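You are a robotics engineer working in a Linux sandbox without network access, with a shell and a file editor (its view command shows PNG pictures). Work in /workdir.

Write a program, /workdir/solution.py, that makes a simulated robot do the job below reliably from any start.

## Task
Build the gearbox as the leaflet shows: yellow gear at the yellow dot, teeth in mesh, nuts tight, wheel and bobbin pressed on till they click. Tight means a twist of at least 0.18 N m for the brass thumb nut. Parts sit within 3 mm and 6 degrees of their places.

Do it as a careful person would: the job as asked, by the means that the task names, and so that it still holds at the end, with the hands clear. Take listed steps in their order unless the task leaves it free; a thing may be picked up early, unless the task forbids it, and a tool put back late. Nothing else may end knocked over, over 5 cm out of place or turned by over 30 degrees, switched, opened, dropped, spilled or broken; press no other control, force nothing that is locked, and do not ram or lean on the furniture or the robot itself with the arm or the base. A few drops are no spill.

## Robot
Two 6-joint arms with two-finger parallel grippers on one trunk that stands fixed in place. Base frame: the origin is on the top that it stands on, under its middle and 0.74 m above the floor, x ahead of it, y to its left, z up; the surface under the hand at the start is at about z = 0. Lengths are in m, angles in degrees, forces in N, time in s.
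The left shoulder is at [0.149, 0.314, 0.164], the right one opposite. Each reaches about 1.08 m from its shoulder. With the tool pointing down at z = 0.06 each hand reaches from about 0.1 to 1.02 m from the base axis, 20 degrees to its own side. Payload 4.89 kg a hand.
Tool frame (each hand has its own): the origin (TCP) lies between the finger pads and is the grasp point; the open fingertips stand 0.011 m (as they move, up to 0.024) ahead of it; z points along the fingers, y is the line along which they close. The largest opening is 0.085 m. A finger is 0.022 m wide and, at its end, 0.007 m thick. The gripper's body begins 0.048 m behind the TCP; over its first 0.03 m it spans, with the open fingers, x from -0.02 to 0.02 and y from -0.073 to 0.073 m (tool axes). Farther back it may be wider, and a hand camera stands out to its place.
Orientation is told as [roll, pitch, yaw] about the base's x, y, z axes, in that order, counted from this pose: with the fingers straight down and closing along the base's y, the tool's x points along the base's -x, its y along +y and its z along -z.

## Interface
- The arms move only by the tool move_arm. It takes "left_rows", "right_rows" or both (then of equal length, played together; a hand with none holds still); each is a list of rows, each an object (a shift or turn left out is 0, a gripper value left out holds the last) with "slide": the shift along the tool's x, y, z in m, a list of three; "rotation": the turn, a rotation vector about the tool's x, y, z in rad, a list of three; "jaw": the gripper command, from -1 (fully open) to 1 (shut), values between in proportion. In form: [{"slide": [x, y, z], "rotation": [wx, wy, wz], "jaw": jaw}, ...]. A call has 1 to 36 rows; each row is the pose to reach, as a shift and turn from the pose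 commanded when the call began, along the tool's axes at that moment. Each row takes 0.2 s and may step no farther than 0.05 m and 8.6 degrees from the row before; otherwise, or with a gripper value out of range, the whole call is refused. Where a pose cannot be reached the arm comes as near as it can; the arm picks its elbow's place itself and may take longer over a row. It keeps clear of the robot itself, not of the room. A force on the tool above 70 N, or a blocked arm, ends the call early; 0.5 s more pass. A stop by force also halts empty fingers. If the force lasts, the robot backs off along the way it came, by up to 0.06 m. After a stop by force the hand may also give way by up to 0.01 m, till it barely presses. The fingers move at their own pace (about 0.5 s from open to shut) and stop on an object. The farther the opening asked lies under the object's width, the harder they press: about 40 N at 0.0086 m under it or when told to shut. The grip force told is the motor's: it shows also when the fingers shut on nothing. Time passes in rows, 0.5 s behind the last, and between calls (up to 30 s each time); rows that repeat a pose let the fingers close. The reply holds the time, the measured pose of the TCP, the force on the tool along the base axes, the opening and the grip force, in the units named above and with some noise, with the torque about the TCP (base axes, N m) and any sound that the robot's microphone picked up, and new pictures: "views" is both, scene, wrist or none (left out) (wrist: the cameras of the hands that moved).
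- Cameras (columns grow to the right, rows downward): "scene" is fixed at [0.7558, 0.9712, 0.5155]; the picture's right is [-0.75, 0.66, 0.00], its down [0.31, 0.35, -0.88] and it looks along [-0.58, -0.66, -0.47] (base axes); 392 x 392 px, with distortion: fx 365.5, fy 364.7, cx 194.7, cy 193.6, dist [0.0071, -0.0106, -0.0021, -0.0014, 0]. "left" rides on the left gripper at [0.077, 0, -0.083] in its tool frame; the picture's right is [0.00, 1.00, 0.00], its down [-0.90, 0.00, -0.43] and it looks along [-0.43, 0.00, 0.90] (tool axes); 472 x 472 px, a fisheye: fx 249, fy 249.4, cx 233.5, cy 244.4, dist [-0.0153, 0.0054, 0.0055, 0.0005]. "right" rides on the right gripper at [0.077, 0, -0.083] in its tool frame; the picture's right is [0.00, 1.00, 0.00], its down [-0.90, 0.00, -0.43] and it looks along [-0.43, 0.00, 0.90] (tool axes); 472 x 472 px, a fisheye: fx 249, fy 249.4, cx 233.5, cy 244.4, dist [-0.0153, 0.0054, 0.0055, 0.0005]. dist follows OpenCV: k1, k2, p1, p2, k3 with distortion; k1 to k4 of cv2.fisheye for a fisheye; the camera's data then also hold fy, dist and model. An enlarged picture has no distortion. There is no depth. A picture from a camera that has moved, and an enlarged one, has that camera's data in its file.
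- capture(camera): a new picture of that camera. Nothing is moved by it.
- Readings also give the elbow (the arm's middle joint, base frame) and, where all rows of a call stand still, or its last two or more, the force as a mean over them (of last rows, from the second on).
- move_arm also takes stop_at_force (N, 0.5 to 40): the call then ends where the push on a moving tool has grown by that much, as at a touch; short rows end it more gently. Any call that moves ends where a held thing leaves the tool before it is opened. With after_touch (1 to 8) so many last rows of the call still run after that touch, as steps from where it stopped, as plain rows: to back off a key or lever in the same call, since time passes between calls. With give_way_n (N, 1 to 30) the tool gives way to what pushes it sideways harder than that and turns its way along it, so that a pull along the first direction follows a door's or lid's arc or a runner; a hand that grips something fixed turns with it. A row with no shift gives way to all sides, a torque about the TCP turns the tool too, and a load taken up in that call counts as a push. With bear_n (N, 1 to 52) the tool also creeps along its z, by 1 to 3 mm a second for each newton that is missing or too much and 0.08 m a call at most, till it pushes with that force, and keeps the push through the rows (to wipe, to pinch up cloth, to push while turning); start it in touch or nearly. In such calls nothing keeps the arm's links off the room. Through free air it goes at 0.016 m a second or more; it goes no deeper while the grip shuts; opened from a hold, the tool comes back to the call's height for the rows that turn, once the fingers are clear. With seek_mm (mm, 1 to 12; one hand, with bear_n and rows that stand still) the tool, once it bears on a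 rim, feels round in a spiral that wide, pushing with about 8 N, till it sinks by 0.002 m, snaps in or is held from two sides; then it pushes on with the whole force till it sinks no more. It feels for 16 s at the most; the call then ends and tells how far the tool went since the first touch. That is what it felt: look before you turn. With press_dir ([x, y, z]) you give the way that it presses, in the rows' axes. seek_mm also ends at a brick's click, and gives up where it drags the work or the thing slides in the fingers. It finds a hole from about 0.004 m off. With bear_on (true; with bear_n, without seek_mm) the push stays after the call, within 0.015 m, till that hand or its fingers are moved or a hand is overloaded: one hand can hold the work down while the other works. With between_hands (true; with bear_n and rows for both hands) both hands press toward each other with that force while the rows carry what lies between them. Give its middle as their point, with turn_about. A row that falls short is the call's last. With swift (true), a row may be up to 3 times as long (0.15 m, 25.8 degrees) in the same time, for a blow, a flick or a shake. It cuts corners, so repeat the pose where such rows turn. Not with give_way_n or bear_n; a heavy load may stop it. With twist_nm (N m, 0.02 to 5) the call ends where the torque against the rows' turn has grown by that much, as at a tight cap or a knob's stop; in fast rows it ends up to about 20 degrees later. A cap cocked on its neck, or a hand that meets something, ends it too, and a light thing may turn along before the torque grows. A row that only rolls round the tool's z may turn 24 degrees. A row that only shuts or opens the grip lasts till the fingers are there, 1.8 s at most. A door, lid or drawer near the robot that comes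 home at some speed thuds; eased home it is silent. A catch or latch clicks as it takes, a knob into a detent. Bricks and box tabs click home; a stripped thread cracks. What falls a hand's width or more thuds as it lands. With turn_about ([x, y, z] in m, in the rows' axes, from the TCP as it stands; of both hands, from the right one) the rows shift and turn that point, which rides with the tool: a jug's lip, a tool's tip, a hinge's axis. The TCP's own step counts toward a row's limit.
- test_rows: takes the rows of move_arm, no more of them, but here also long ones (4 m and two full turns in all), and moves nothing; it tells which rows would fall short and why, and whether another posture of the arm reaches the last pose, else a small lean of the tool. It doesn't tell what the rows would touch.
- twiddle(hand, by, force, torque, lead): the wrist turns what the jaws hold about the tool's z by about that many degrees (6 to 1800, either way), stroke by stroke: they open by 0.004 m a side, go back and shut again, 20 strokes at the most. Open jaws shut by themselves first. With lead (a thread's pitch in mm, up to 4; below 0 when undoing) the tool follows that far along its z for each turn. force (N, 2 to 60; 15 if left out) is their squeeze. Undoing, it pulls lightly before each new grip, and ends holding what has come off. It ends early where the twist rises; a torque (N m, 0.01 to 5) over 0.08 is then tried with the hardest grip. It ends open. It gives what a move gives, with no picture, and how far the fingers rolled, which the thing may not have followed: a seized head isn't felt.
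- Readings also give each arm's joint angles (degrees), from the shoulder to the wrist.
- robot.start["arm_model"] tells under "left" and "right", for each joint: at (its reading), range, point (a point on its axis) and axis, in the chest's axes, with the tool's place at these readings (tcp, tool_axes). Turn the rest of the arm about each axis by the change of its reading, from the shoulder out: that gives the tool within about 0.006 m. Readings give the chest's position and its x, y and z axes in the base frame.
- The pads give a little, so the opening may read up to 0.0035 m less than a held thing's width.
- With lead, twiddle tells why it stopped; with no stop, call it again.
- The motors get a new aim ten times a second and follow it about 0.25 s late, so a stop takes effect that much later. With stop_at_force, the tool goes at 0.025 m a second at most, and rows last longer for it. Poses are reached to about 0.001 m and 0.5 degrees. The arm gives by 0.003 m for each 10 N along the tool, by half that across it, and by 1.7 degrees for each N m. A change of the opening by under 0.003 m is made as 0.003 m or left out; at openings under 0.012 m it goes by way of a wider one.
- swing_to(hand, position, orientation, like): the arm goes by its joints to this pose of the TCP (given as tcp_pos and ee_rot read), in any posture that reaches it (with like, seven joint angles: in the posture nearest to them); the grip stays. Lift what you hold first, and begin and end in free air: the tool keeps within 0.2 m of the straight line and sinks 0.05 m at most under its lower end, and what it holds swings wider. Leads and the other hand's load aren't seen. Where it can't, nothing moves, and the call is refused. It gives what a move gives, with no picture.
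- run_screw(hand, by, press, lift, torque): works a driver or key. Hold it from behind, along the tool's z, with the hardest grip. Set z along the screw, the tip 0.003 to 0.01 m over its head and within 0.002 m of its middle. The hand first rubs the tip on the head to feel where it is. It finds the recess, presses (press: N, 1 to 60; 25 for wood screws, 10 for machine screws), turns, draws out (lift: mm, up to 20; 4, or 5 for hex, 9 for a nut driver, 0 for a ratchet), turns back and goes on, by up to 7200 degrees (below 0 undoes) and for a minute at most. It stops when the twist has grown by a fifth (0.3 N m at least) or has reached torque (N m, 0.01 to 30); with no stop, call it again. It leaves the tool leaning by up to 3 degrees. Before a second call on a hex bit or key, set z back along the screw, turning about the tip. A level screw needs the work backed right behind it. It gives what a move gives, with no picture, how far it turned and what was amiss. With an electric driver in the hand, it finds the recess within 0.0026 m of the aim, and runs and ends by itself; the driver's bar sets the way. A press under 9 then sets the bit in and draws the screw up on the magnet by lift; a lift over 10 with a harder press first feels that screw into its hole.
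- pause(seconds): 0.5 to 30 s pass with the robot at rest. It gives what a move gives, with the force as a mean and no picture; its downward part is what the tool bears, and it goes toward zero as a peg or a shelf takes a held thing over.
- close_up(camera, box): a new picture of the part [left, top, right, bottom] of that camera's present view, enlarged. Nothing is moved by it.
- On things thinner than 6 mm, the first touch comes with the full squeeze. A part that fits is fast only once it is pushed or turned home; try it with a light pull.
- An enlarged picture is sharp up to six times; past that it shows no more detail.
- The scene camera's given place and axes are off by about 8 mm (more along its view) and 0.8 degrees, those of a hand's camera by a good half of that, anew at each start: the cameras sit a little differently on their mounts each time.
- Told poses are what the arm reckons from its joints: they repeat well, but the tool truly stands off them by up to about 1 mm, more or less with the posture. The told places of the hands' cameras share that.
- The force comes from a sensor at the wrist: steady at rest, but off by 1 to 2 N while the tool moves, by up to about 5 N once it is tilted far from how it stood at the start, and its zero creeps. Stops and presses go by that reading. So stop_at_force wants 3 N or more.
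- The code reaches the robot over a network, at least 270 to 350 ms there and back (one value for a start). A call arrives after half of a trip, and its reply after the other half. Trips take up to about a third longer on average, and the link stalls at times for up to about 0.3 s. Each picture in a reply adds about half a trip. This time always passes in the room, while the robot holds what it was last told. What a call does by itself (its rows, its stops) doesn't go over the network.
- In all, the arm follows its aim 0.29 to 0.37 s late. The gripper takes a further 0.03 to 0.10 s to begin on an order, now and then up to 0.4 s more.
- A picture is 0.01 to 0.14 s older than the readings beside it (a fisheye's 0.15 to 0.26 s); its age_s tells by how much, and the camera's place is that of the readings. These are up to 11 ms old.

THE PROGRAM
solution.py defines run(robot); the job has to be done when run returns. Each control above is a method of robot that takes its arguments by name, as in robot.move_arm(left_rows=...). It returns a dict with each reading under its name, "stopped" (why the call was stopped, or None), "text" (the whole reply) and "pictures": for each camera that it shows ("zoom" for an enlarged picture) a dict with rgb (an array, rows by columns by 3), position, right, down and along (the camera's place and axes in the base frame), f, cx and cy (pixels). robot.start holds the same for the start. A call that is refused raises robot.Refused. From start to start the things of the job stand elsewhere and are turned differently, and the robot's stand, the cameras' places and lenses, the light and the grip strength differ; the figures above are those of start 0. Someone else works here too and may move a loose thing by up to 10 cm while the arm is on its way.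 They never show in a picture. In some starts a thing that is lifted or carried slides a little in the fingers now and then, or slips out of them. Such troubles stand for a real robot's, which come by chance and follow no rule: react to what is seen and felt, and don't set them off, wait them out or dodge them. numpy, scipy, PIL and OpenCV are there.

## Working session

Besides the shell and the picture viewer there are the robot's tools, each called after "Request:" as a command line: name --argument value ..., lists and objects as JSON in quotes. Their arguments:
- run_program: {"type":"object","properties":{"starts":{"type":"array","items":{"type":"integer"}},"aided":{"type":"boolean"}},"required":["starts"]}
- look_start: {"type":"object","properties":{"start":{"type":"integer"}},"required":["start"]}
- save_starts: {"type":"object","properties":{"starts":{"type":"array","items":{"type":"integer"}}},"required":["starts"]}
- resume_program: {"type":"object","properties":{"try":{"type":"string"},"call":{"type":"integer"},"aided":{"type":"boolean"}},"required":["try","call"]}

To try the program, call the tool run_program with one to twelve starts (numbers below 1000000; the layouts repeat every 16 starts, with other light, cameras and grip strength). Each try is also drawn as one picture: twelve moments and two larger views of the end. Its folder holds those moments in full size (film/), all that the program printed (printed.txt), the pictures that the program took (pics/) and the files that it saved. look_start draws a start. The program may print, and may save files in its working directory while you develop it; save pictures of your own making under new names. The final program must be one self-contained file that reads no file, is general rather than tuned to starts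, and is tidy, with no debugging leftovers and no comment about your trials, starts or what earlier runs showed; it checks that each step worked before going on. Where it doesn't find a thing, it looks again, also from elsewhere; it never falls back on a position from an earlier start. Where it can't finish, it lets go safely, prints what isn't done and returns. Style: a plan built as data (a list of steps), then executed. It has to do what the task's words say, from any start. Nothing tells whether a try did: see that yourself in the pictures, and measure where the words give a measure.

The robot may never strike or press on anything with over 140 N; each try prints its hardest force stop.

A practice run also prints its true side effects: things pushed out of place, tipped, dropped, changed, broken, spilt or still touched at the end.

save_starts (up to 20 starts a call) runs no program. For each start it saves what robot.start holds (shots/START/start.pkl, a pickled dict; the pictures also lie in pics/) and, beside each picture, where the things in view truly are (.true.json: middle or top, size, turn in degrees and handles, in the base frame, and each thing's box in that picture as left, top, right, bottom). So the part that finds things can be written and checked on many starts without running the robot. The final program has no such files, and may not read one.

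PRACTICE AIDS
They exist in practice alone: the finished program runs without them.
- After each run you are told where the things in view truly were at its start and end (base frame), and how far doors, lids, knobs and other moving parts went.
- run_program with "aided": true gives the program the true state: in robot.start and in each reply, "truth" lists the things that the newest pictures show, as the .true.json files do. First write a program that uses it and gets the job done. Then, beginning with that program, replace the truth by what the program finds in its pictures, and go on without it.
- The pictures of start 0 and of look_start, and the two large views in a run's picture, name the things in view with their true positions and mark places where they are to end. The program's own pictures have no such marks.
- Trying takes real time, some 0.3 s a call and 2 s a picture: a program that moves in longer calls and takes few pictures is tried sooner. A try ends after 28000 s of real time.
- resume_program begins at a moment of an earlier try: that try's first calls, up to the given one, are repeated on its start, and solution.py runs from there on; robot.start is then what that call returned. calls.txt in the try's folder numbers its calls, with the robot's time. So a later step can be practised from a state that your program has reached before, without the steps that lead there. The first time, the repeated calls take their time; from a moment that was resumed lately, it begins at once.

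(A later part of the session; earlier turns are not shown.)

View /workdir/pics/a.png

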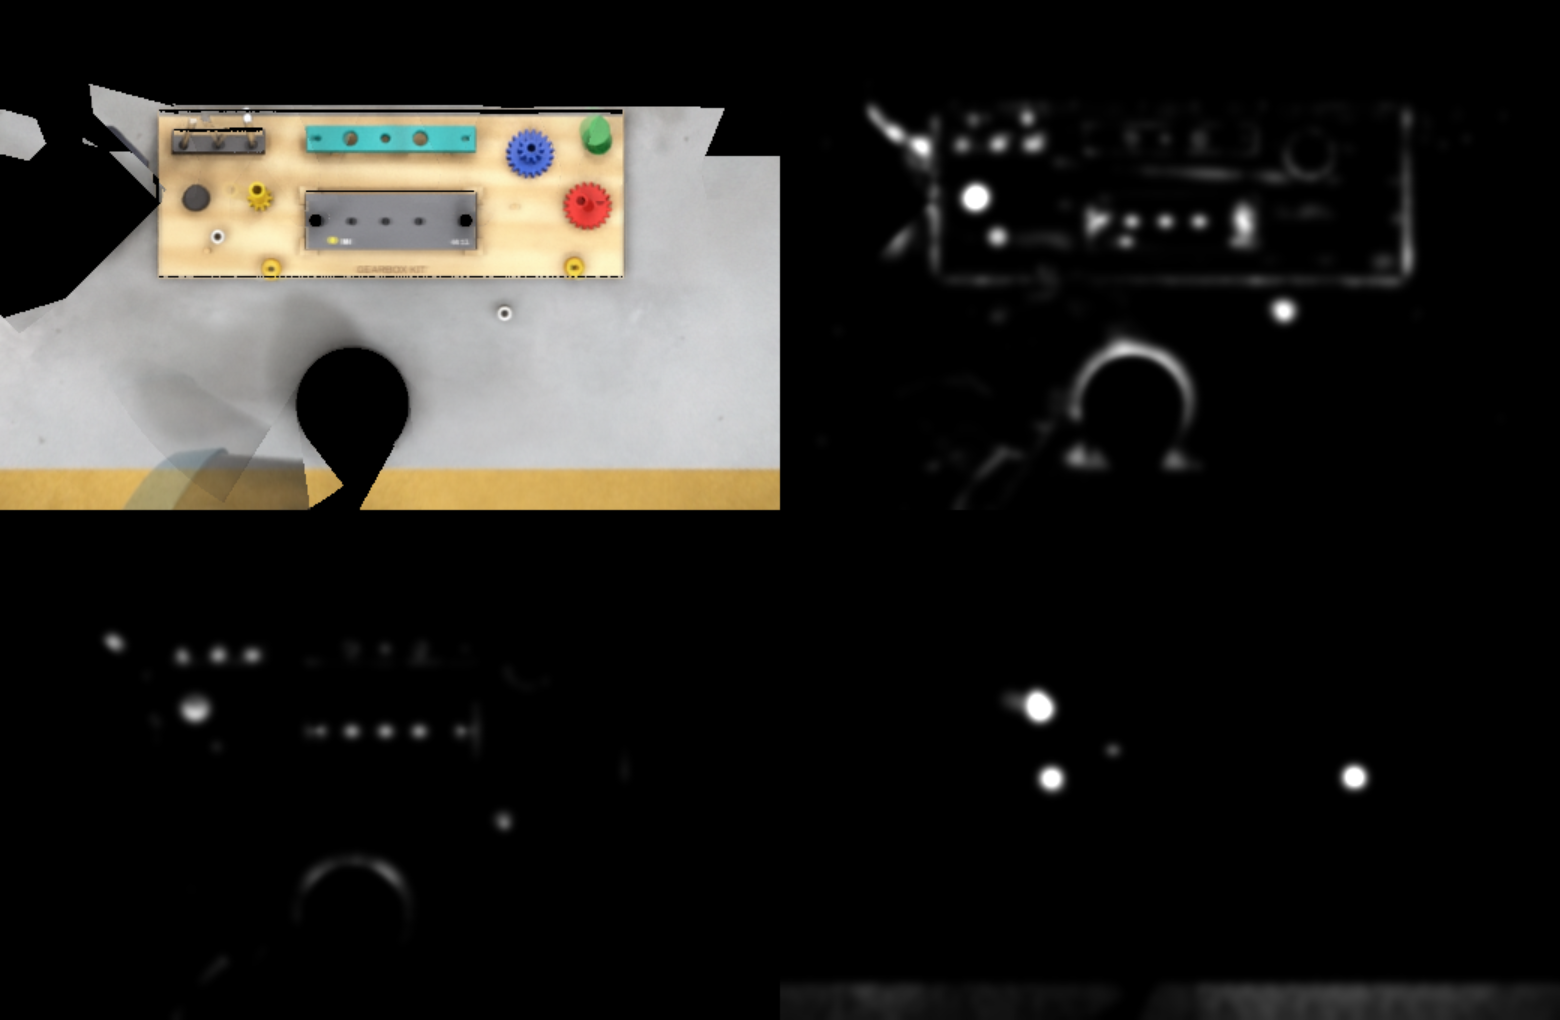

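```bash
cd /workdir && ls -la . src dev && wc -l src/*.py dev/*.py && cat src/a_geometry.py src/b_kit.py
```

```text
.:
total 116
drwxr-xr-x  9 agent agent  4096 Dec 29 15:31 .
drwxr-xr-x 22 root  root   4096 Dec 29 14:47 ..
drwxr-xr-x  2 agent agent  4096 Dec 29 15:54 __pycache__
-rwxr-xr-x  1 agent agent   279 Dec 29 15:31 build.sh
drwxr-xr-x  2 agent agent  4096 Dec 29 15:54 dev
-rw-r--r--  1 agent agent  1081 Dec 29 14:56 lay.py
-rw-r--r--  1 agent agent   722 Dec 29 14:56 montage.py
drwxr-xr-x  2 agent agent  4096 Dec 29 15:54 pics
drwxr-xr-x 12 agent agent  4096 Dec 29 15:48 runs
drwxr-xr-x 17 agent agent  4096 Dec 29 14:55 shots
-rw-r--r--  1 agent agent 67770 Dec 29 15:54 solution.py
drwxr-xr-x  2 agent agent  4096 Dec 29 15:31 src
drwxr-xr-x  3 agent agent  4096 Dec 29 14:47 start0

dev:
total 132
drwxr-xr-x 2 agent agent 4096 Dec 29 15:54 .
drwxr-xr-x 9 agent agent 4096 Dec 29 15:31 ..
-rw-r--r-- 1 agent agent 2411 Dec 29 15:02 base0.py
-rw-r--r-- 1 agent agent 1429 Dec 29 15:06 cal1.py
-rw-r--r-- 1 agent agent 1891 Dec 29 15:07 cal2.py
-rw-r--r-- 1 agent agent 2496 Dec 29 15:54 debug.py
-rw-r--r-- 1 agent agent 1133 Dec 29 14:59 e1.py
-rw-r--r-- 1 agent agent 1744 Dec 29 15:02 e2.py
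-rw-r--r-- 1 agent agent 1520 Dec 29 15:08 e3.py
-rw-r--r-- 1 agent agent 1742 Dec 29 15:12 e4.py
-rw-r--r-- 1 agent agent 1657 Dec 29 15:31 fake.py
-rw-r--r-- 1 agent agent  926 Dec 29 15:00 kin.py
-rw-r--r-- 1 agent agent 2192 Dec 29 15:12 kin2.py
-rw-r--r-- 1 agent agent 1013 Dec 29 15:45 lib.py
-rw-r--r-- 1 agent agent  272 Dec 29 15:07 m13.npy
-rw-r--r-- 1 agent agent 1268 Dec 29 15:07 m3.py
-rw-r--r-- 1 agent agent  955 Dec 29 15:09 m4.py
-rw-r--r-- 1 agent agent  532 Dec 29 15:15 m5.py
-rw-r--r-- 1 agent agent 1679 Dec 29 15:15 m6.py
-rw-r--r-- 1 agent agent  671 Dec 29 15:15 m7.py
-rw-r--r-- 1 agent agent 3587 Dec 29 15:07 meas.py
-rw-r--r-- 1 agent agent 2498 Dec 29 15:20 t1.py
-rw-r--r-- 1 agent agent 1556 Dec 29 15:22 t2.py
-rw-r--r-- 1 agent agent 1055 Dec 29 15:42 t3.py
-rw-r--r-- 1 agent agent 1352 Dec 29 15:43 t4.py
-rw-r--r-- 1 agent agent  254 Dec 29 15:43 t5.py
-rw-r--r-- 1 agent agent 1588 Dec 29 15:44 t6.py
-rw-r--r-- 1 agent agent  760 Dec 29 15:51 t7.py
-rw-r--r-- 1 agent agent 1487 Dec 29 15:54 t8.py
-rw-r--r-- 1 agent agent  604 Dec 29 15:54 t9.py
-rw-r--r-- 1 agent agent 1930 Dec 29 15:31 x1.py
-rw-r--r-- 1 agent agent 1179 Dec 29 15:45 x2.py
-rw-r--r-- 1 agent agent 2199 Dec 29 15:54 x3.py

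src:
total 84
drwxr-xr-x 2 agent agent  4096 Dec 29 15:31 .
drwxr-xr-x 9 agent agent  4096 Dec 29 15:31 ..
-rw-r--r-- 1 agent agent  9196 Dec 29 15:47 a_geometry.py
-rw-r--r-- 1 agent agent  6475 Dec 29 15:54 b_kit.py
-rw-r--r-- 1 agent agent 12810 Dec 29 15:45 c_vision.py
-rw-r--r-- 1 agent agent 13550 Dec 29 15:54 d_arm.py
-rw-r--r-- 1 agent agent  5975 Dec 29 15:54 e_find.py
-rw-r--r-- 1 agent agent  2818 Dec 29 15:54 f_grip.py
-rw-r--r-- 1 agent agent 12251 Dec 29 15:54 g_job.py
   248 src/a_geometry.py
   129 src/b_kit.py
   261 src/c_vision.py
   270 src/d_arm.py
   113 src/e_find.py
    57 src/f_grip.py
   221 src/g_job.py
    43 dev/base0.py
    26 dev/cal1.py
    36 dev/cal2.py
    44 dev/debug.py
    23 dev/e1.py
    27 dev/e2.py
    28 dev/e3.py
    29 dev/e4.py
    23 dev/fake.py
    16 dev/kin.py
    39 dev/kin2.py
    17 dev/lib.py
    13 dev/m3.py
    12 dev/m4.py
     9 dev/m5.py
    25 dev/m6.py
    12 dev/m7.py
    63 dev/meas.py
    31 dev/t1.py
    23 dev/t2.py
    17 dev/t3.py
    21 dev/t4.py
     5 dev/t5.py
    26 dev/t6.py
    11 dev/t7.py
    12 dev/t8.py
    10 dev/t9.py
    29 dev/x1.py
    15 dev/x2.py
    34 dev/x3.py
  2018 total
"""Builds the gearbox kit as its leaflet shows.

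The job is the list PLAN; class Job carries it out with the arm that stands nearest to the kit.
Parts are found in the hand camera's pictures by their colours and measured by fitting their
outlines. Lengths are in mm, angles in degrees, forces in N; poses are 4 x 4 matrices.
"""
import itertools
import re
from collections import namedtuple

import cv2
import numpy as np
from scipy.spatial.transform import Rotation


class Trouble(Exception):
    """Something did not go as planned; the message says what."""


# ------------------------------------------------------------------------------------ geometry

UP = np.array([0.0, 0.0, 1.0])
FINGERS_DOWN = np.diag([-1.0, 1.0, -1.0])


def turn(axes, degrees):
    return Rotation.from_euler(axes, degrees, degrees=True).as_matrix()


def pose(position=(0, 0, 0), rotation=np.eye(3)):
    position, rotation = np.asarray(position, float), np.asarray(rotation)
    frame = np.zeros(np.broadcast_shapes(position.shape[:-1], rotation.shape[:-2]) + (4, 4))
    frame[..., :3, :3], frame[..., :3, 3], frame[..., 3, 3] = rotation, position, 1
    return frame


def nudge(six):
    """The pose made of a shift and a rotation vector."""
    return pose(six[:3], Rotation.from_rotvec(six[3:], degrees=True).as_matrix())


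def part_way(start, end, share):
    """The pose that lies this share of the straight way from one pose to another."""
    step = inverse(start) @ end
    return start @ nudge(share * np.r_[step[:3, 3], Rotation.from_matrix(step[:3, :3]).as_rotvec(degrees=True)])


def inverse(frame):
    return np.linalg.inv(frame)


def carry(frame, points):
    """Points given in a frame, as the frame's parent sees them."""
    return np.asarray(points, float) @ frame[:3, :3].T + frame[:3, 3]


def carry_each(frames, points):
    return np.einsum('nij,kj->nki', frames[:, :3, :3], points) + frames[:, None, :3, 3]


def spun(degrees, axis='z'):
    """Poses turned about one axis by each of these angles."""
    return pose(rotation=turn(axis, np.reshape(degrees, (-1, 1))).reshape(np.shape(degrees) + (3, 3)))


def combined(*choices):
    """Every product of one pose from each of the arrays."""
    frames = np.eye(4)[None]
    for choice in choices:
        frames = (frames[:, None] @ choice.reshape(1, -1, 4, 4)).reshape(-1, 4, 4)
    return frames


def raised(frame, height):
    return pose(np.multiply.outer(height, UP)) @ frame


def backed(tool, distance):
    return tool @ pose(-distance * UP)


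def facings(yaws, pitches=0):
    """The tool with its fingers down, at each yaw and pitch; a pitch over 0 lifts the camera's side."""
    return combined(spun(yaws), pose(rotation=FINGERS_DOWN), spun(pitches, 'y'))


def lean_of(axis):
    """The shortest turn that takes the upright to this direction."""
    return Rotation.from_rotvec(unit(np.cross(UP, axis) + [1e-9, 0, 0]) * between(UP, axis), degrees=True)


def dot(a, b):
    return (a * b).sum(-1)


def length(vector):
    return np.linalg.norm(vector, axis=-1)


def unit(vector):
    return vector / np.maximum(length(vector), 1e-9)[..., None]


def wrap(degrees):
    return (degrees + 180) % 360 - 180


def heading(vector):
    return np.degrees(np.arctan2(vector[..., 1], vector[..., 0]))


def compass(degrees):
    angle = np.radians(degrees)
    return np.stack([np.cos(angle), np.sin(angle), 0 * angle], -1)


def between(a, b):
    return np.degrees(np.arccos(np.clip(dot(unit(a), unit(b)), -1, 1)))


def tilt_of(frame):
    return between(frame[..., :3, 2], UP)


def apart(a, b):
    """How far two poses lie apart: (distance, angle)."""
    cosine = (dot(a[..., :3, :3], b[..., :3, :3]).sum(-1) - 1) / 2
    return length(a[..., :3, 3] - b[..., :3, 3]), np.degrees(np.arccos(np.clip(cosine, -1, 1)))


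def off_line(points, start, end):
    """How far points lie from the stretch between start and end."""
    share = np.clip(dot(points - start, end - start) / dot(end - start, end - start), 0, 1)
    return length(points - start - share[..., None] * (end - start))


def grid(xs, ys, z=0.0):
    x, y = np.meshgrid(xs, ys)
    return np.stack([x, y, np.full(x.shape, float(z))], -1)


# -------------------------------------------------------------------------------------- shapes

def circle(radius):
    count = int(np.clip(4 * radius, 16, 48))
    return radius * compass(np.arange(count) * 360 / count)[:, :2]


def oblong(half_x, half_y):
    return np.array([[half_x, half_y], [-half_x, half_y], [-half_x, -half_y], [half_x, -half_y]], float)


def toothed(count, first, flank):
    """A gear's outline with a tooth at the angle `first`; flank lists a tooth's (radius, half width)."""
    tooth = np.array([(r, -w) for r, w in flank] + list(flank[::-1]))
    return np.vstack([tooth @ turn('z', first + 360 * k / count)[:2, :2].T for k in range(count)])


def rim(corners, z, at=(0, 0)):
    """Points along a level polygon, and its direction at each of them."""
    points, ways = [], []
    for a, b in zip(corners, np.roll(corners, -1, 0)):
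        count = int(np.ceil(length(b - a) / 3))
        points += [[*(at + a + (b - a) * (k + 0.5) / count), z] for k in range(count)]
        ways += [[*unit(b - a), 0]] * count
    return np.array(points), np.array(ways)


class Prism:
    """An upright prism whose outline runs anticlockwise round the point `at`."""

    def __init__(self, corners, low, high, at=(0, 0)):
        self.corners = corners[np.argsort(heading(corners))]
        self.low, self.high, self.at = low, high, np.array(at, float)
        self.radius = length(corners).max()
        self.angles = heading(self.corners)
        self.normals = unit(np.roll(self.corners, -1, 0) - self.corners)[:, ::-1] * [1, -1]
        self.offsets = dot(self.normals, self.corners)
        self.box = np.array([[*(self.at + corners.min(0)), low], [*(self.at + corners.max(0)), high]])
        self.vertices = np.vstack([np.c_[self.corners + self.at, np.full(len(corners), z)] for z in (low, high)])

    def distance(self, points):
        """How far points lie outside the prism; teeth count as a full round."""
        beyond = np.abs(points - self.box.mean(0)) - (self.box[1] - self.box[0]) / 2
        if len(self.corners) > 4:
            beyond = np.stack([length(points[..., :2] - self.at) - self.radius, beyond[..., 2]], -1)
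        return length(np.maximum(beyond, 0)) + np.minimum(beyond.max(-1), 0)

    def flanks(self, eye):
        """Points on the upright lines where the side turns away from the eye."""
        seen = self.normals @ (eye[:2] - self.at) > self.offsets
        corners = self.corners[seen != np.roll(seen, 1)] + self.at
        count = int((self.high - self.low) / 2.5)
        heights = self.low + (np.arange(count) + 0.5) * (self.high - self.low) / max(count, 1)
        return np.c_[np.repeat(corners, count, 0), np.tile(heights, len(corners))]

    def hides(self, points, eye):
        """Which points the prism hides from the eye."""
        way = unit(eye - points) + 1e-9
        crossings = (self.box[:, None] + [[[0.1]], [[-0.1]]] - points) / way
        enter = np.maximum(crossings.min(0).max(1), 1.2)
        leave = np.minimum(crossings.max(0).min(1), length(eye - points))
        hidden = enter < leave
        steps = enter[hidden, None] + (leave - enter)[hidden, None] * np.linspace(0.02, 0.98, 9)
        probes = points[hidden, None, :2] + steps[..., None] * way[hidden, None, :2] - self.at
        side = np.searchsorted(self.angles, heading(probes)) - 1
        hidden[hidden] = (dot(probes, self.normals[side]) < self.offsets[side] - 0.1).any(1)
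        return hidden


class Shape:
    """A body made of prisms, with round marks (x, y, z, radius) such as the mouths of holes."""

    def __init__(self, prisms, marks=()):
        self.prisms = prisms
        rims = [rim(p.corners, z, p.at) for p in prisms for z in (p.low, p.high)]
        rims += [rim(circle(radius), z, np.array([x, y])) for x, y, z, radius in marks]
        self.points, self.ways = (np.vstack(column) for column in zip(*rims))
        self.vertices = np.vstack([p.vertices for p in prisms])

    def distance(self, points):
        return np.min([prism.distance(points) for prism in self.prisms], 0)

    def hides(self, points, eye):
        return np.any([prism.hides(points, eye) for prism in self.prisms], 0)

    def edges(self, eye, most):
        """The edges that the eye sees: so many points on them at most, and their directions there."""
        flanks = np.vstack([prism.flanks(eye) for prism in self.prisms])
        points = np.vstack([self.points, flanks])
        ways = np.vstack([self.ways, np.tile(UP, (len(flanks), 1))])
        chosen = np.arange(len(points)) * 0.618034 % 1 < most / len(points)
        points, ways = points[chosen], ways[chosen]
        seen = ~self.hides(points, eye) & (length(np.cross(ways, unit(eye - points))) > 0.25)
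        return points[seen], ways[seen]


def drum(radius, low, high, at=(0, 0)):
    return Prism(circle(radius), low, high, at)



def block(half_x, half_y, low, high, at=(0, 0)):
    return Prism(oblong(half_x, half_y), low, high, at)


# A shape at a pose.
Thing = namedtuple('Thing', 'shape pose')

# ------------------------------------------------------------------------------------- the kit

BOARD_HALF = (310, 110)
BOARD_TOP = 14
PLATE_TOP = 30
BASE_ON_BOARD = (0, -35)
RACK_ON_BOARD = (-230, 70)
BAR_ON_BOARD = (0, 70)
BOARD = Shape([block(*BOARD_HALF, -20, BOARD_TOP), block(60, 14, 0, 30, RACK_ON_BOARD)])
LEVELS = (0, BOARD_TOP, 18, 26, PLATE_TOP)  # table, board, floor of the rack, rest of the bar, plate
LEAFLET = Shape([block(215, 70, -80, 310, (0, 70))])
LEAFLET_ON_BOARD = pose((0, 120, 0), turn('x', -29))

# The gearbox's frame: the origin lies in the middle of the plate's top, the yellow dot toward -x.
INPUT, MIDDLE, OUTPUT = -52.5, -7.5, 37.5
STUDS = (-100, 100)
DOT = (-78, -25.9, 0)
BASE = Shape([block(114, 38, -16, 0)] + [drum(9, 0, 38.5, (x, 0)) for x in STUDS]
             + [drum(3, 38.5, 59.5, (x, 0)) for x in STUDS],
             [(x, 0, -0.5, 5.15) for x in (INPUT, MIDDLE, OUTPUT)] + [(*DOT, 5.05)])

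BIG_WHEEL = toothed(20, 9, [(26.2, 2.3), (29.5, 2.1), (32.3, 1.0)])
PINION = toothed(10, 0, [(11.3, 2.0), (14.5, 2.3), (17.4, 0.8)])


class Part(Shape):
    """A kind of part. Its frame has the origin in the middle of its foot and z along its axis.

    band    where the fingers may take it: width, lowest and highest point
    tips    the height of the fingertips in the straight grip from above
    rights  the lean from which it sinks back onto its foot by itself
    period  the least turn about the axis that leaves it as it was; 0 if it is round
    even    whether either end may be its foot
    """

    def __init__(self, name, colour, height, prisms, marks, band, tips, rights, period=0, even=False):
        super().__init__(prisms, marks)
        self.name, self.colour, self.height = name, colour, height
        self.band, self.tips, self.rights, self.period, self.even = band, tips, rights, period, even
        self.width = band[0]
        self.middle = height / 2 * UP
        self.extent = length(self.vertices - self.middle).max()


def bore(*heights, radius=5.2):
    return [(0, 0, z, radius) for z in heights]


AXLE = Part('steel axle', 'steel', 60, [drum(5, 0.7, 59.3)], [],
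            band=(10, 34, 60), tips=38, rights=0, even=True)
SPACER = Part('white spacer', 'white', 12, [drum(9, 0.3, 11.7)], bore(0.7, 11.3),
              band=(18, 0, 12), tips=2.5, rights=25, even=True)
BLUE = Part('blue double gear', 'blue', 26,
            [Prism(BIG_WHEEL, 0.7, 9.7), Prism(PINION, 9.7, 23), drum(8.2, 23, 25.7)], bore(0.8, 25.4),
            band=(34, 11, 24), tips=12.5, rights=15, period=36)
RED = Part('large red gear', 'red', 47, [Prism(BIG_WHEEL, 0.5, 9.5), drum(9, 9.5, 46.2)], bore(0.8, 46.2),
           band=(18, 23, 47), tips=25, rights=15, period=18)
YELLOW = Part('small yellow gear', 'yellow', 59, [Prism(PINION, 0.5, 9.5), drum(9, 9.5, 58.3)], bore(0.8, 58.2),
              band=(18, 33, 59), tips=35, rights=5, period=36)
BAR = Part('teal bridge bar', 'teal', 8, [block(114, 16, 0, 8)],
           [(x, 0, 7, radius) for x, radius in
            ((STUDS[0], 3.5), (INPUT, 9.3), (MIDDLE, 5.3), (OUTPUT, 9.3), (STUDS[1], 3.5))],
           band=(32, 0, 8), tips=-3, rights=3, period=360)
NUT = Part('brass thumb nut', 'yellow', 16, [drum(7.5, 0.5, 5), drum(13.1, 5.5, 15.3)], bore(0.7, 15.3, radius=3.3),
           band=(26, 5, 16), tips=4, rights=10)
WHEEL = Part('black hand wheel', 'black', 18, [drum(17.1, 0.3, 17.2)], bore(0.8, radius=9.2),
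             band=(34, 0, 18), tips=3, rights=20)
BOBBIN = Part('green bobbin', 'green', 30, [drum(19, 0.3, 2.6), drum(13, 2.6, 27.4), drum(19, 27.4, 29.6)],
              bore(0.8, radius=9.2), band=(38, 0, 30), tips=1.5, rights=15)

# One step fits one part at x in the gearbox's frame. Its foot first meets the gearbox at the height
# `mouth` and ends at `seat`; `way` names the method of Job that takes it from the one to the other.
Step = namedtuple('Step', 'label part x mouth seat way')

PLAN = [
    Step('axle at the yellow dot', AXLE, INPUT, 0, -12, 'slide_on'),
    Step('middle axle', AXLE, MIDDLE, 0, -12, 'slide_on'),
    Step('far axle', AXLE, OUTPUT, 0, -12, 'slide_on'),
    Step('spacer on the far axle', SPACER, OUTPUT, 48, 0, 'slide_on'),
    Step('blue gear on the middle axle', BLUE, MIDDLE, 48, 0, 'slide_on'),
    Step('red gear in mesh on the far axle', RED, OUTPUT, 48, 12, 'slide_on'),
    Step('yellow gear in mesh at the yellow dot', YELLOW, INPUT, 48, 0, 'slide_on'),
    Step('spacer on the blue gear', SPACER, MIDDLE, 48, 26, 'slide_on'),
    Step('bridge bar on the posts', BAR, 0, 60, 39, 'slide_on'),
    Step('nut tight at the yellow dot', NUT, STUDS[0], 60, 47, 'screw_on'),
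    Step('far nut tight', NUT, STUDS[1], 60, 47, 'screw_on'),
    Step('bobbin clicked onto the red gear', BOBBIN, OUTPUT, 59, 49, 'press_on'),
    Step('hand wheel clicked onto the yellow gear', WHEEL, INPUT, 59, 49, 'press_on'),
]


def middle_of(thing):
    return carry(thing.pose, thing.shape.middle)


# ------------------------------------------------------------------------------------ the hand

PAD_HALF_WIDTH = 11
PAD_LENGTH = 36
PITCHES = np.arange(-60, 71, 5)


def tip_reach(gap):
    """How far the fingertips stand ahead of the TCP at an opening."""
    return np.interp(gap, [0, 17, 30, 42.5, 55, 68.4, 85], [24, 24.2, 23.6, 22.1, 20, 16.7, 10.8])


def hand_shape(gap):
    """What the hand's camera sees of the hand, in the tool's frame."""
    tip = tip_reach(gap)
    prisms = [block(21, 40, -80, -46)]
    for side in (-1, 1):
        prisms.append(block(12, 7.5, tip - 40, tip + 1.5, (0, side * (gap / 2 + 7.5))))
        prisms.append(block(20, 30, -80, tip - 38, (0, side * (gap / 2 + 31))))
    return Shape(prisms)


def hand_balls(gap):
    """The hand as balls (x, y, z, radius) in the tool's frame, with a margin on all but the fingers."""
    tip, half = tip_reach(gap), gap / 2
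    balls = [(0, 0, -115, 43), (0, 0, -150, 43), (0, 0, -195, 46), (80, 0, -93, 28), (55, 0, -108, 14)]
    for side in (-1, 1):
        for back, thick in ((0, 7), (7, 13.5), (19, 13.5), (31, 13.5)):
            balls += [(x * PAD_HALF_WIDTH, side * (half + y), tip - back, 0) for x in (-1, 0, 1) for y in (0, thick)]
        balls += [(x, side * (half + y), tip - 48, 14) for x in (-5, 5) for y in (4, 19)]
        balls += [(0, side * (half / 2 + 39), tip / 2 - 60, 18), (0, side * 60, -72, 18),
                  (0, side * 15, -68, 24), (-57, side * 15, -78, 5), (-57, side * 15, -122, 5)]
    return np.array(balls, float)
```

```bash
cd /workdir && cat src/c_vision.py
```

```text
# -------------------------------------------------------------------------------------- vision

class Camera:
    """What is known of a hand's camera: its pose in the tool's frame, and its colour cast."""

    def __init__(self, picture, tool):
        axes = Rotation.from_matrix(np.column_stack([picture['right'], picture['down'], picture['along']]))
        self.mount = inverse(tool) @ pose(1000 * np.asarray(picture['position']), axes.as_matrix())
        self.gains = np.ones(3, np.float32)


class View:
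    """A picture of a hand's camera, taken with the tool at `tool` and opened to `gap`."""

    def __init__(self, picture, camera, tool, gap):
        self.camera, self.tool, self.gap = camera, tool, gap
        self.rgb = picture['rgb'].astype(np.float32)
        self.focal = np.array([picture['f'], picture.get('fy', picture['f'])])
        self.centre = np.array([picture['cx'], picture['cy']])
        self.fisheye = picture['dist'] if picture.get('model') == 'fisheye' else None
        self.hand = hand_shape(gap)
        self.slope_maps = {}

    @property
    def frame(self):
        return self.tool @ self.camera.mount

    @property
    def eye(self):
        return self.frame[:3, 3]

    def project(self, points, frame=None):
        local = carry(inverse(self.frame if frame is None else frame), points)
        if self.fisheye is None:
            return self.centre + self.focal * local[..., :2] / np.maximum(local[..., 2:], 1)
        angle = np.arctan2(length(local[..., :2]), local[..., 2])
        bent = angle * (1 + sum(k * angle ** (2 * i + 2) for i, k in enumerate(self.fisheye)))
        return self.centre + self.focal * unit(local[..., :2]) * bent[..., None]

    def scale(self, point):
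        """Pixels to the mm at a point."""
        return self.focal[0] / (length(point - self.eye) if self.fisheye is not None
                                else max(dot(point - self.eye, self.frame[:3, 2]), 1))

    def sees(self, points, others=()):
        """Which points lie in the picture, hidden neither by the hand nor by the other things."""
        pixels = self.project(points)
        seen = ((pixels > 3) & (pixels < np.array(self.rgb.shape[1::-1]) - 4)).all(1)
        seen &= between(points - self.eye, self.frame[:3, 2]) < 56
        for shape, frame in [Thing(self.hand, self.tool), *others]:
            seen[seen] = ~shape.hides(carry(inverse(frame), points[seen]), carry(inverse(frame), self.eye))
        return seen

    def colours(self, points):
        """The colours at a 2-d array of points, freed from the camera's cast."""
        return sample(self.rgb, self.project(points)) * self.camera.gains

    def slopes(self, blur):
        """The colour steps toward the right and downward, at a blur in pixels."""
        blur = max(1.0, round(2 * blur) / 2)
        if blur not in self.slope_maps:
            smooth = cv2.GaussianBlur(self.rgb, (0, 0), blur) * float(2.5 * np.hypot(blur, 1) / 8)
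            self.slope_maps[blur] = [cv2.Sobel(smooth, cv2.CV_32F, *order) for order in ((1, 0), (0, 1))]
        return self.slope_maps[blur]

    def edges(self, shape, frame, others=(), most=2000):
        """A shape's edges in this picture: its points, their pixels and the normals there."""
        points, ways = shape.edges(carry(inverse(frame), self.eye), most)
        seen = self.sees(carry(frame, points), others)
        points, ways = points[seen], ways[seen]
        pixels = self.project(carry(frame, points))
        return points, pixels, unit(self.project(carry(frame, points + 0.2 * ways)) - pixels)[:, ::-1] * [1, -1]


def sample(image, pixels):
    pixels = pixels.astype(np.float32)
    return cv2.remap(image, pixels[..., 0], pixels[..., 1], cv2.INTER_LINEAR, borderMode=cv2.BORDER_REPLICATE)


def firmness(step):
    """How surely a colour step of this size is an edge, from 0 to 1."""
    return step ** 2 / (step ** 2 + 14.0 ** 2)


Match = namedtuple('Match', 'view points pixels normals weights scale')


def match_edges(view, shape, frame, reach, others=()):
    """For each point on the shape's edges, the best edge in the picture within `reach` mm across it."""
    points, pixels, normals = view.edges(shape, frame, others)
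    scale = view.scale(frame[:3, 3])
    if not len(points):
        return Match(view, points, pixels, normals, np.zeros(0), scale)
    offsets = np.linspace(-1, 1, 25) * max(reach * scale, 2)
    probes = pixels[:, None] + offsets[None, :, None] * normals[:, None]
    right, down = (sample(slope, probes) for slope in view.slopes(reach * scale / 6))
    across = length(right * normals[:, None, :1] + down * normals[:, None, 1:])
    along = length(right * normals[:, None, 1:] - down * normals[:, None, :1])
    peaks = (across[:, 1:-1] > across[:, :-2]) & (across[:, 1:-1] >= across[:, 2:])
    merit = peaks * np.maximum(across - along, 0)[:, 1:-1]
    best = (np.sqrt(merit) * (1 - 0.6 * (offsets[1:-1] / offsets[-1]) ** 2)).argmax(1)
    rows = np.arange(len(points))
    before, peak, after = (across[rows, best + k] for k in range(3))
    fine = np.clip(0.5 * (before - after) / np.minimum(before - 2 * peak + after, -1e-6), -1, 1)
    shift = offsets[best + 1] + fine * (offsets[1] - offsets[0])
    return Match(view, points, pixels + shift[:, None] * normals, normals, firmness(merit[rows, best]), scale)


def misfits(match, frame, mount=None):
    """How far, in mm, the shape at this pose lies beside the matched edges."""
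    camera = match.view.frame if mount is None else match.view.tool @ mount
    return dot(match.view.project(carry(frame, match.points), camera) - match.pixels, match.normals) / match.scale


def settle(errors, values, weights, spread):
    """Robust least squares: the values that make errors(values) small, each held near 0 to about 1."""
    weights = weights * min(1.0, 60 / max(weights.sum(), 1)) / 0.25 ** 2
    for _ in range(4):
        now = errors(values)
        slopes = np.column_stack([errors(values + 1e-3 * row) - now for row in np.eye(len(values))]) / 1e-3
        weighted = slopes.T * weights / (1 + (now / spread) ** 2)
        values = values - np.linalg.solve(weighted @ slopes + np.eye(len(values)), weighted @ now + values)
    return values


Fit = namedtuple('Fit', 'pose support')


def fit_pose(views, shape, guess, slack, others=(), about=None, reaches=(2.0, 1.4, 1.0, 0.7)):
    """Fits a shape's edges to the pictures. `slack` tells how far it may shift along and turn about
    the axes of the frame `about`, or else its own. Support is the share of its edges that are found."""
    about = guess if about is None else about
    relative = inverse(about) @ guess
    slack = np.array(slack, float)
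    free = np.flatnonzero(slack)

    def placed(values):
        six = np.zeros(6)
        six[free] = values * slack[free]
        return about @ nudge(six) @ relative

    def errors(values):
        frame = placed(values)
        return np.concatenate([misfits(match, frame) for match in matches])

    found = np.zeros(len(free))
    for reach in reaches:
        matches = [match_edges(view, shape, placed(found), reach, others) for view in views]
        weights = np.concatenate([match.weights for match in matches])
        if len(weights) < 12:
            return Fit(guess, 0.0)
        found = settle(errors, found, weights, reach / 3)
    return Fit(placed(found), float(np.mean(weights * np.exp(-(errors(found) / 0.5) ** 2))))


def search_poses(views, shape, guesses, shifts, grain, others=()):
    """Tries each guessed pose at each shift, `grain` mm apart, and gives the fits, the best first."""
    middle = guesses[0][:3, 3]
    ways = compass(np.arange(12) * 15.0)[:, :2].astype(np.float32)
    scores = np.zeros((len(guesses), len(shifts)))
    for view in views:
        scale = view.scale(middle)
        right, down = view.slopes(grain * scale / 4)
        steps = np.array([length(right * x + down * y) for x, y in ways])
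        size = 2 * int(grain * scale / 3) + 1
        maps = np.array([cv2.dilate(layer, np.ones((size, size), np.uint8))
                         for layer in firmness(np.maximum(steps - 1.5 * np.roll(steps, 6, 0), 0) / 2)])
        maps[:, [0, -1]] = maps[:, :, [0, -1]] = 0
        moves = view.project(middle + shifts) - view.project(middle)
        in_the_way = [other for other in others if not view.sees(carry(guesses[0], shape.points), [other]).all()]
        for row, guess in zip(scores, guesses):
            _, pixels, normals = view.edges(shape, guess, in_the_way, 240)
            u, v = np.clip(np.rint(pixels + moves[:, None]).astype(int), 0, len(maps[0]) - 1).T
            row += maps[np.rint(heading(normals) / 15).astype(int)[:, None] % 12, v, u].sum(0) / (len(u) + 10)
    fits = [Fit(pose(shifts[row.argmax()]) @ guess, row.max() / len(views)) for row, guess in zip(scores, guesses)]
    return sorted(fits, key=lambda fit: -fit.support)


def level_shifts(extent, step):
    line = np.arange(-extent, extent + step / 2, step)
    shifts = grid(line, line).reshape(-1, 3)
    return shifts[length(shifts) <= extent + step / 2]


def ramp(value, low, high):
    return np.clip((value - low) / (high - low), 0, 1)


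def likeness(rgb, colour):
    """How much each pixel looks like a part of this colour, from 0 to 1."""
    r, g, b = np.moveaxis(rgb + 6, -1, 0)
    if colour == 'red':
        return ramp(r / np.maximum(g, b), 1.6, 2.0)
    if colour == 'blue':
        return ramp(b / r, 1.5, 1.9) * ramp(b / g, 1.2, 1.4)
    if colour == 'green':
        return ramp(g / np.maximum(r, b), 1.2, 1.35)
    if colour == 'teal':
        return ramp(np.minimum(g, b) / r, 1.3, 1.7) * ramp(g / b, 0.8, 0.9) * ramp(b / g, 0.75, 0.85)
    if colour in ('yellow', 'brass'):
        return ramp(g / b, 1.7, 2.2) * ramp(g / r, 0.45, 0.55) * ramp(r / g, 0.9, 1.0)
    return ramp(np.minimum(np.minimum(r, g), b) / np.maximum(np.maximum(r, g), b), 0.72, 0.84)


def find_board(views):
    """The kit board's pose, and how well its pattern of wood, grey and teal fits there."""
    cell = 5.0
    points = grid(np.arange(-150, 950, cell), np.arange(-950, 950, cell), 20)
    total, count = np.zeros((2,) + points.shape[:2], np.float32)
    for view in views:
        seen = view.sees(points.reshape(-1, 3)).reshape(count.shape)
        weight = seen / length(points - view.eye) ** 6
        r, _, b = np.moveaxis(view.colours(points) + 6, -1, 0)
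        total += weight * np.clip((r - b) / (r + b), -0.2, 0.28) * 1e16
        count += weight * 1e16
    seen = (count > 0).astype(np.float32)
    warmth = total / np.maximum(count, 1e-9)
    line = np.arange(-76, 77) * cell
    best = Fit(np.eye(4), 0.0)
    for yaw in np.arange(0, 360, 2.5):
        local = (grid(line, line) @ turn('z', yaw))[..., :2]

        def patch(centre, half):
            return (np.abs(local - centre) < half).all(-1).astype(np.float32)

        def summed(image, kernel):
            return cv2.filter2D(image, -1, kernel, borderType=cv2.BORDER_CONSTANT)

        window = patch((0, 0), np.add(BOARD_HALF, 35))
        pattern = (patch((0, 0), BOARD_HALF) - patch(BASE_ON_BOARD, (114, 38))
                   - patch(RACK_ON_BOARD, (60, 14)) - 1.5 * patch(BAR_ON_BOARD, (114, 16)))
        n = summed(seen, window) + 1
        sum_p, sum_w = summed(seen, pattern), summed(warmth, window)
        spread = (summed(seen, pattern ** 2) - sum_p ** 2 / n) * (summed(warmth ** 2, window) - sum_w ** 2 / n)
        score = (summed(warmth, pattern) - sum_p * sum_w / n) / np.sqrt(np.maximum(spread, 1) * window.sum() / n)
        at = np.unravel_index(score.argmax(), score.shape)
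        if score[at] > best.support:
            best = Fit(pose(points[at] * [1, 1, 0], turn('z', yaw)), float(score[at]))
    return best


def calibrate(views, poses):
    """Corrects the camera's mount so that the poses at which the views show the base become one."""
    camera, told = views[0].camera, views[0].camera.mount
    slack = np.array([5, 5, 5, 0.6, 0.6, 0.6, 30, 30, 0.5, 0, 0, 5])
    guess = pose([*poses[0][:2, 3], PLATE_TOP], turn('z', heading(poses[0][:3, 0])))

    def errors(values):
        mount, base = told @ nudge((values * slack)[:6]), guess @ nudge((values * slack)[6:])
        return np.concatenate([misfits(match, base, mount) for match in matches])

    found = np.zeros(12)
    for reach, spread in ((1.0, 10), (1.0, 1), (1.0, 0.4), (0.7, 0.3)):
        matches = [match_edges(view, BASE, frame, reach) for view, frame in zip(views, poses)]
        weights = np.concatenate([match.weights for match in matches])
        found = settle(errors, found, weights, spread)
        camera.mount = told @ nudge((found * slack)[:6])
        poses = [guess @ nudge((found * slack)[6:])] * len(views)
    return Fit(poses[0], float(np.mean(weights * np.exp(-(errors(found) / 0.5) ** 2))))
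```

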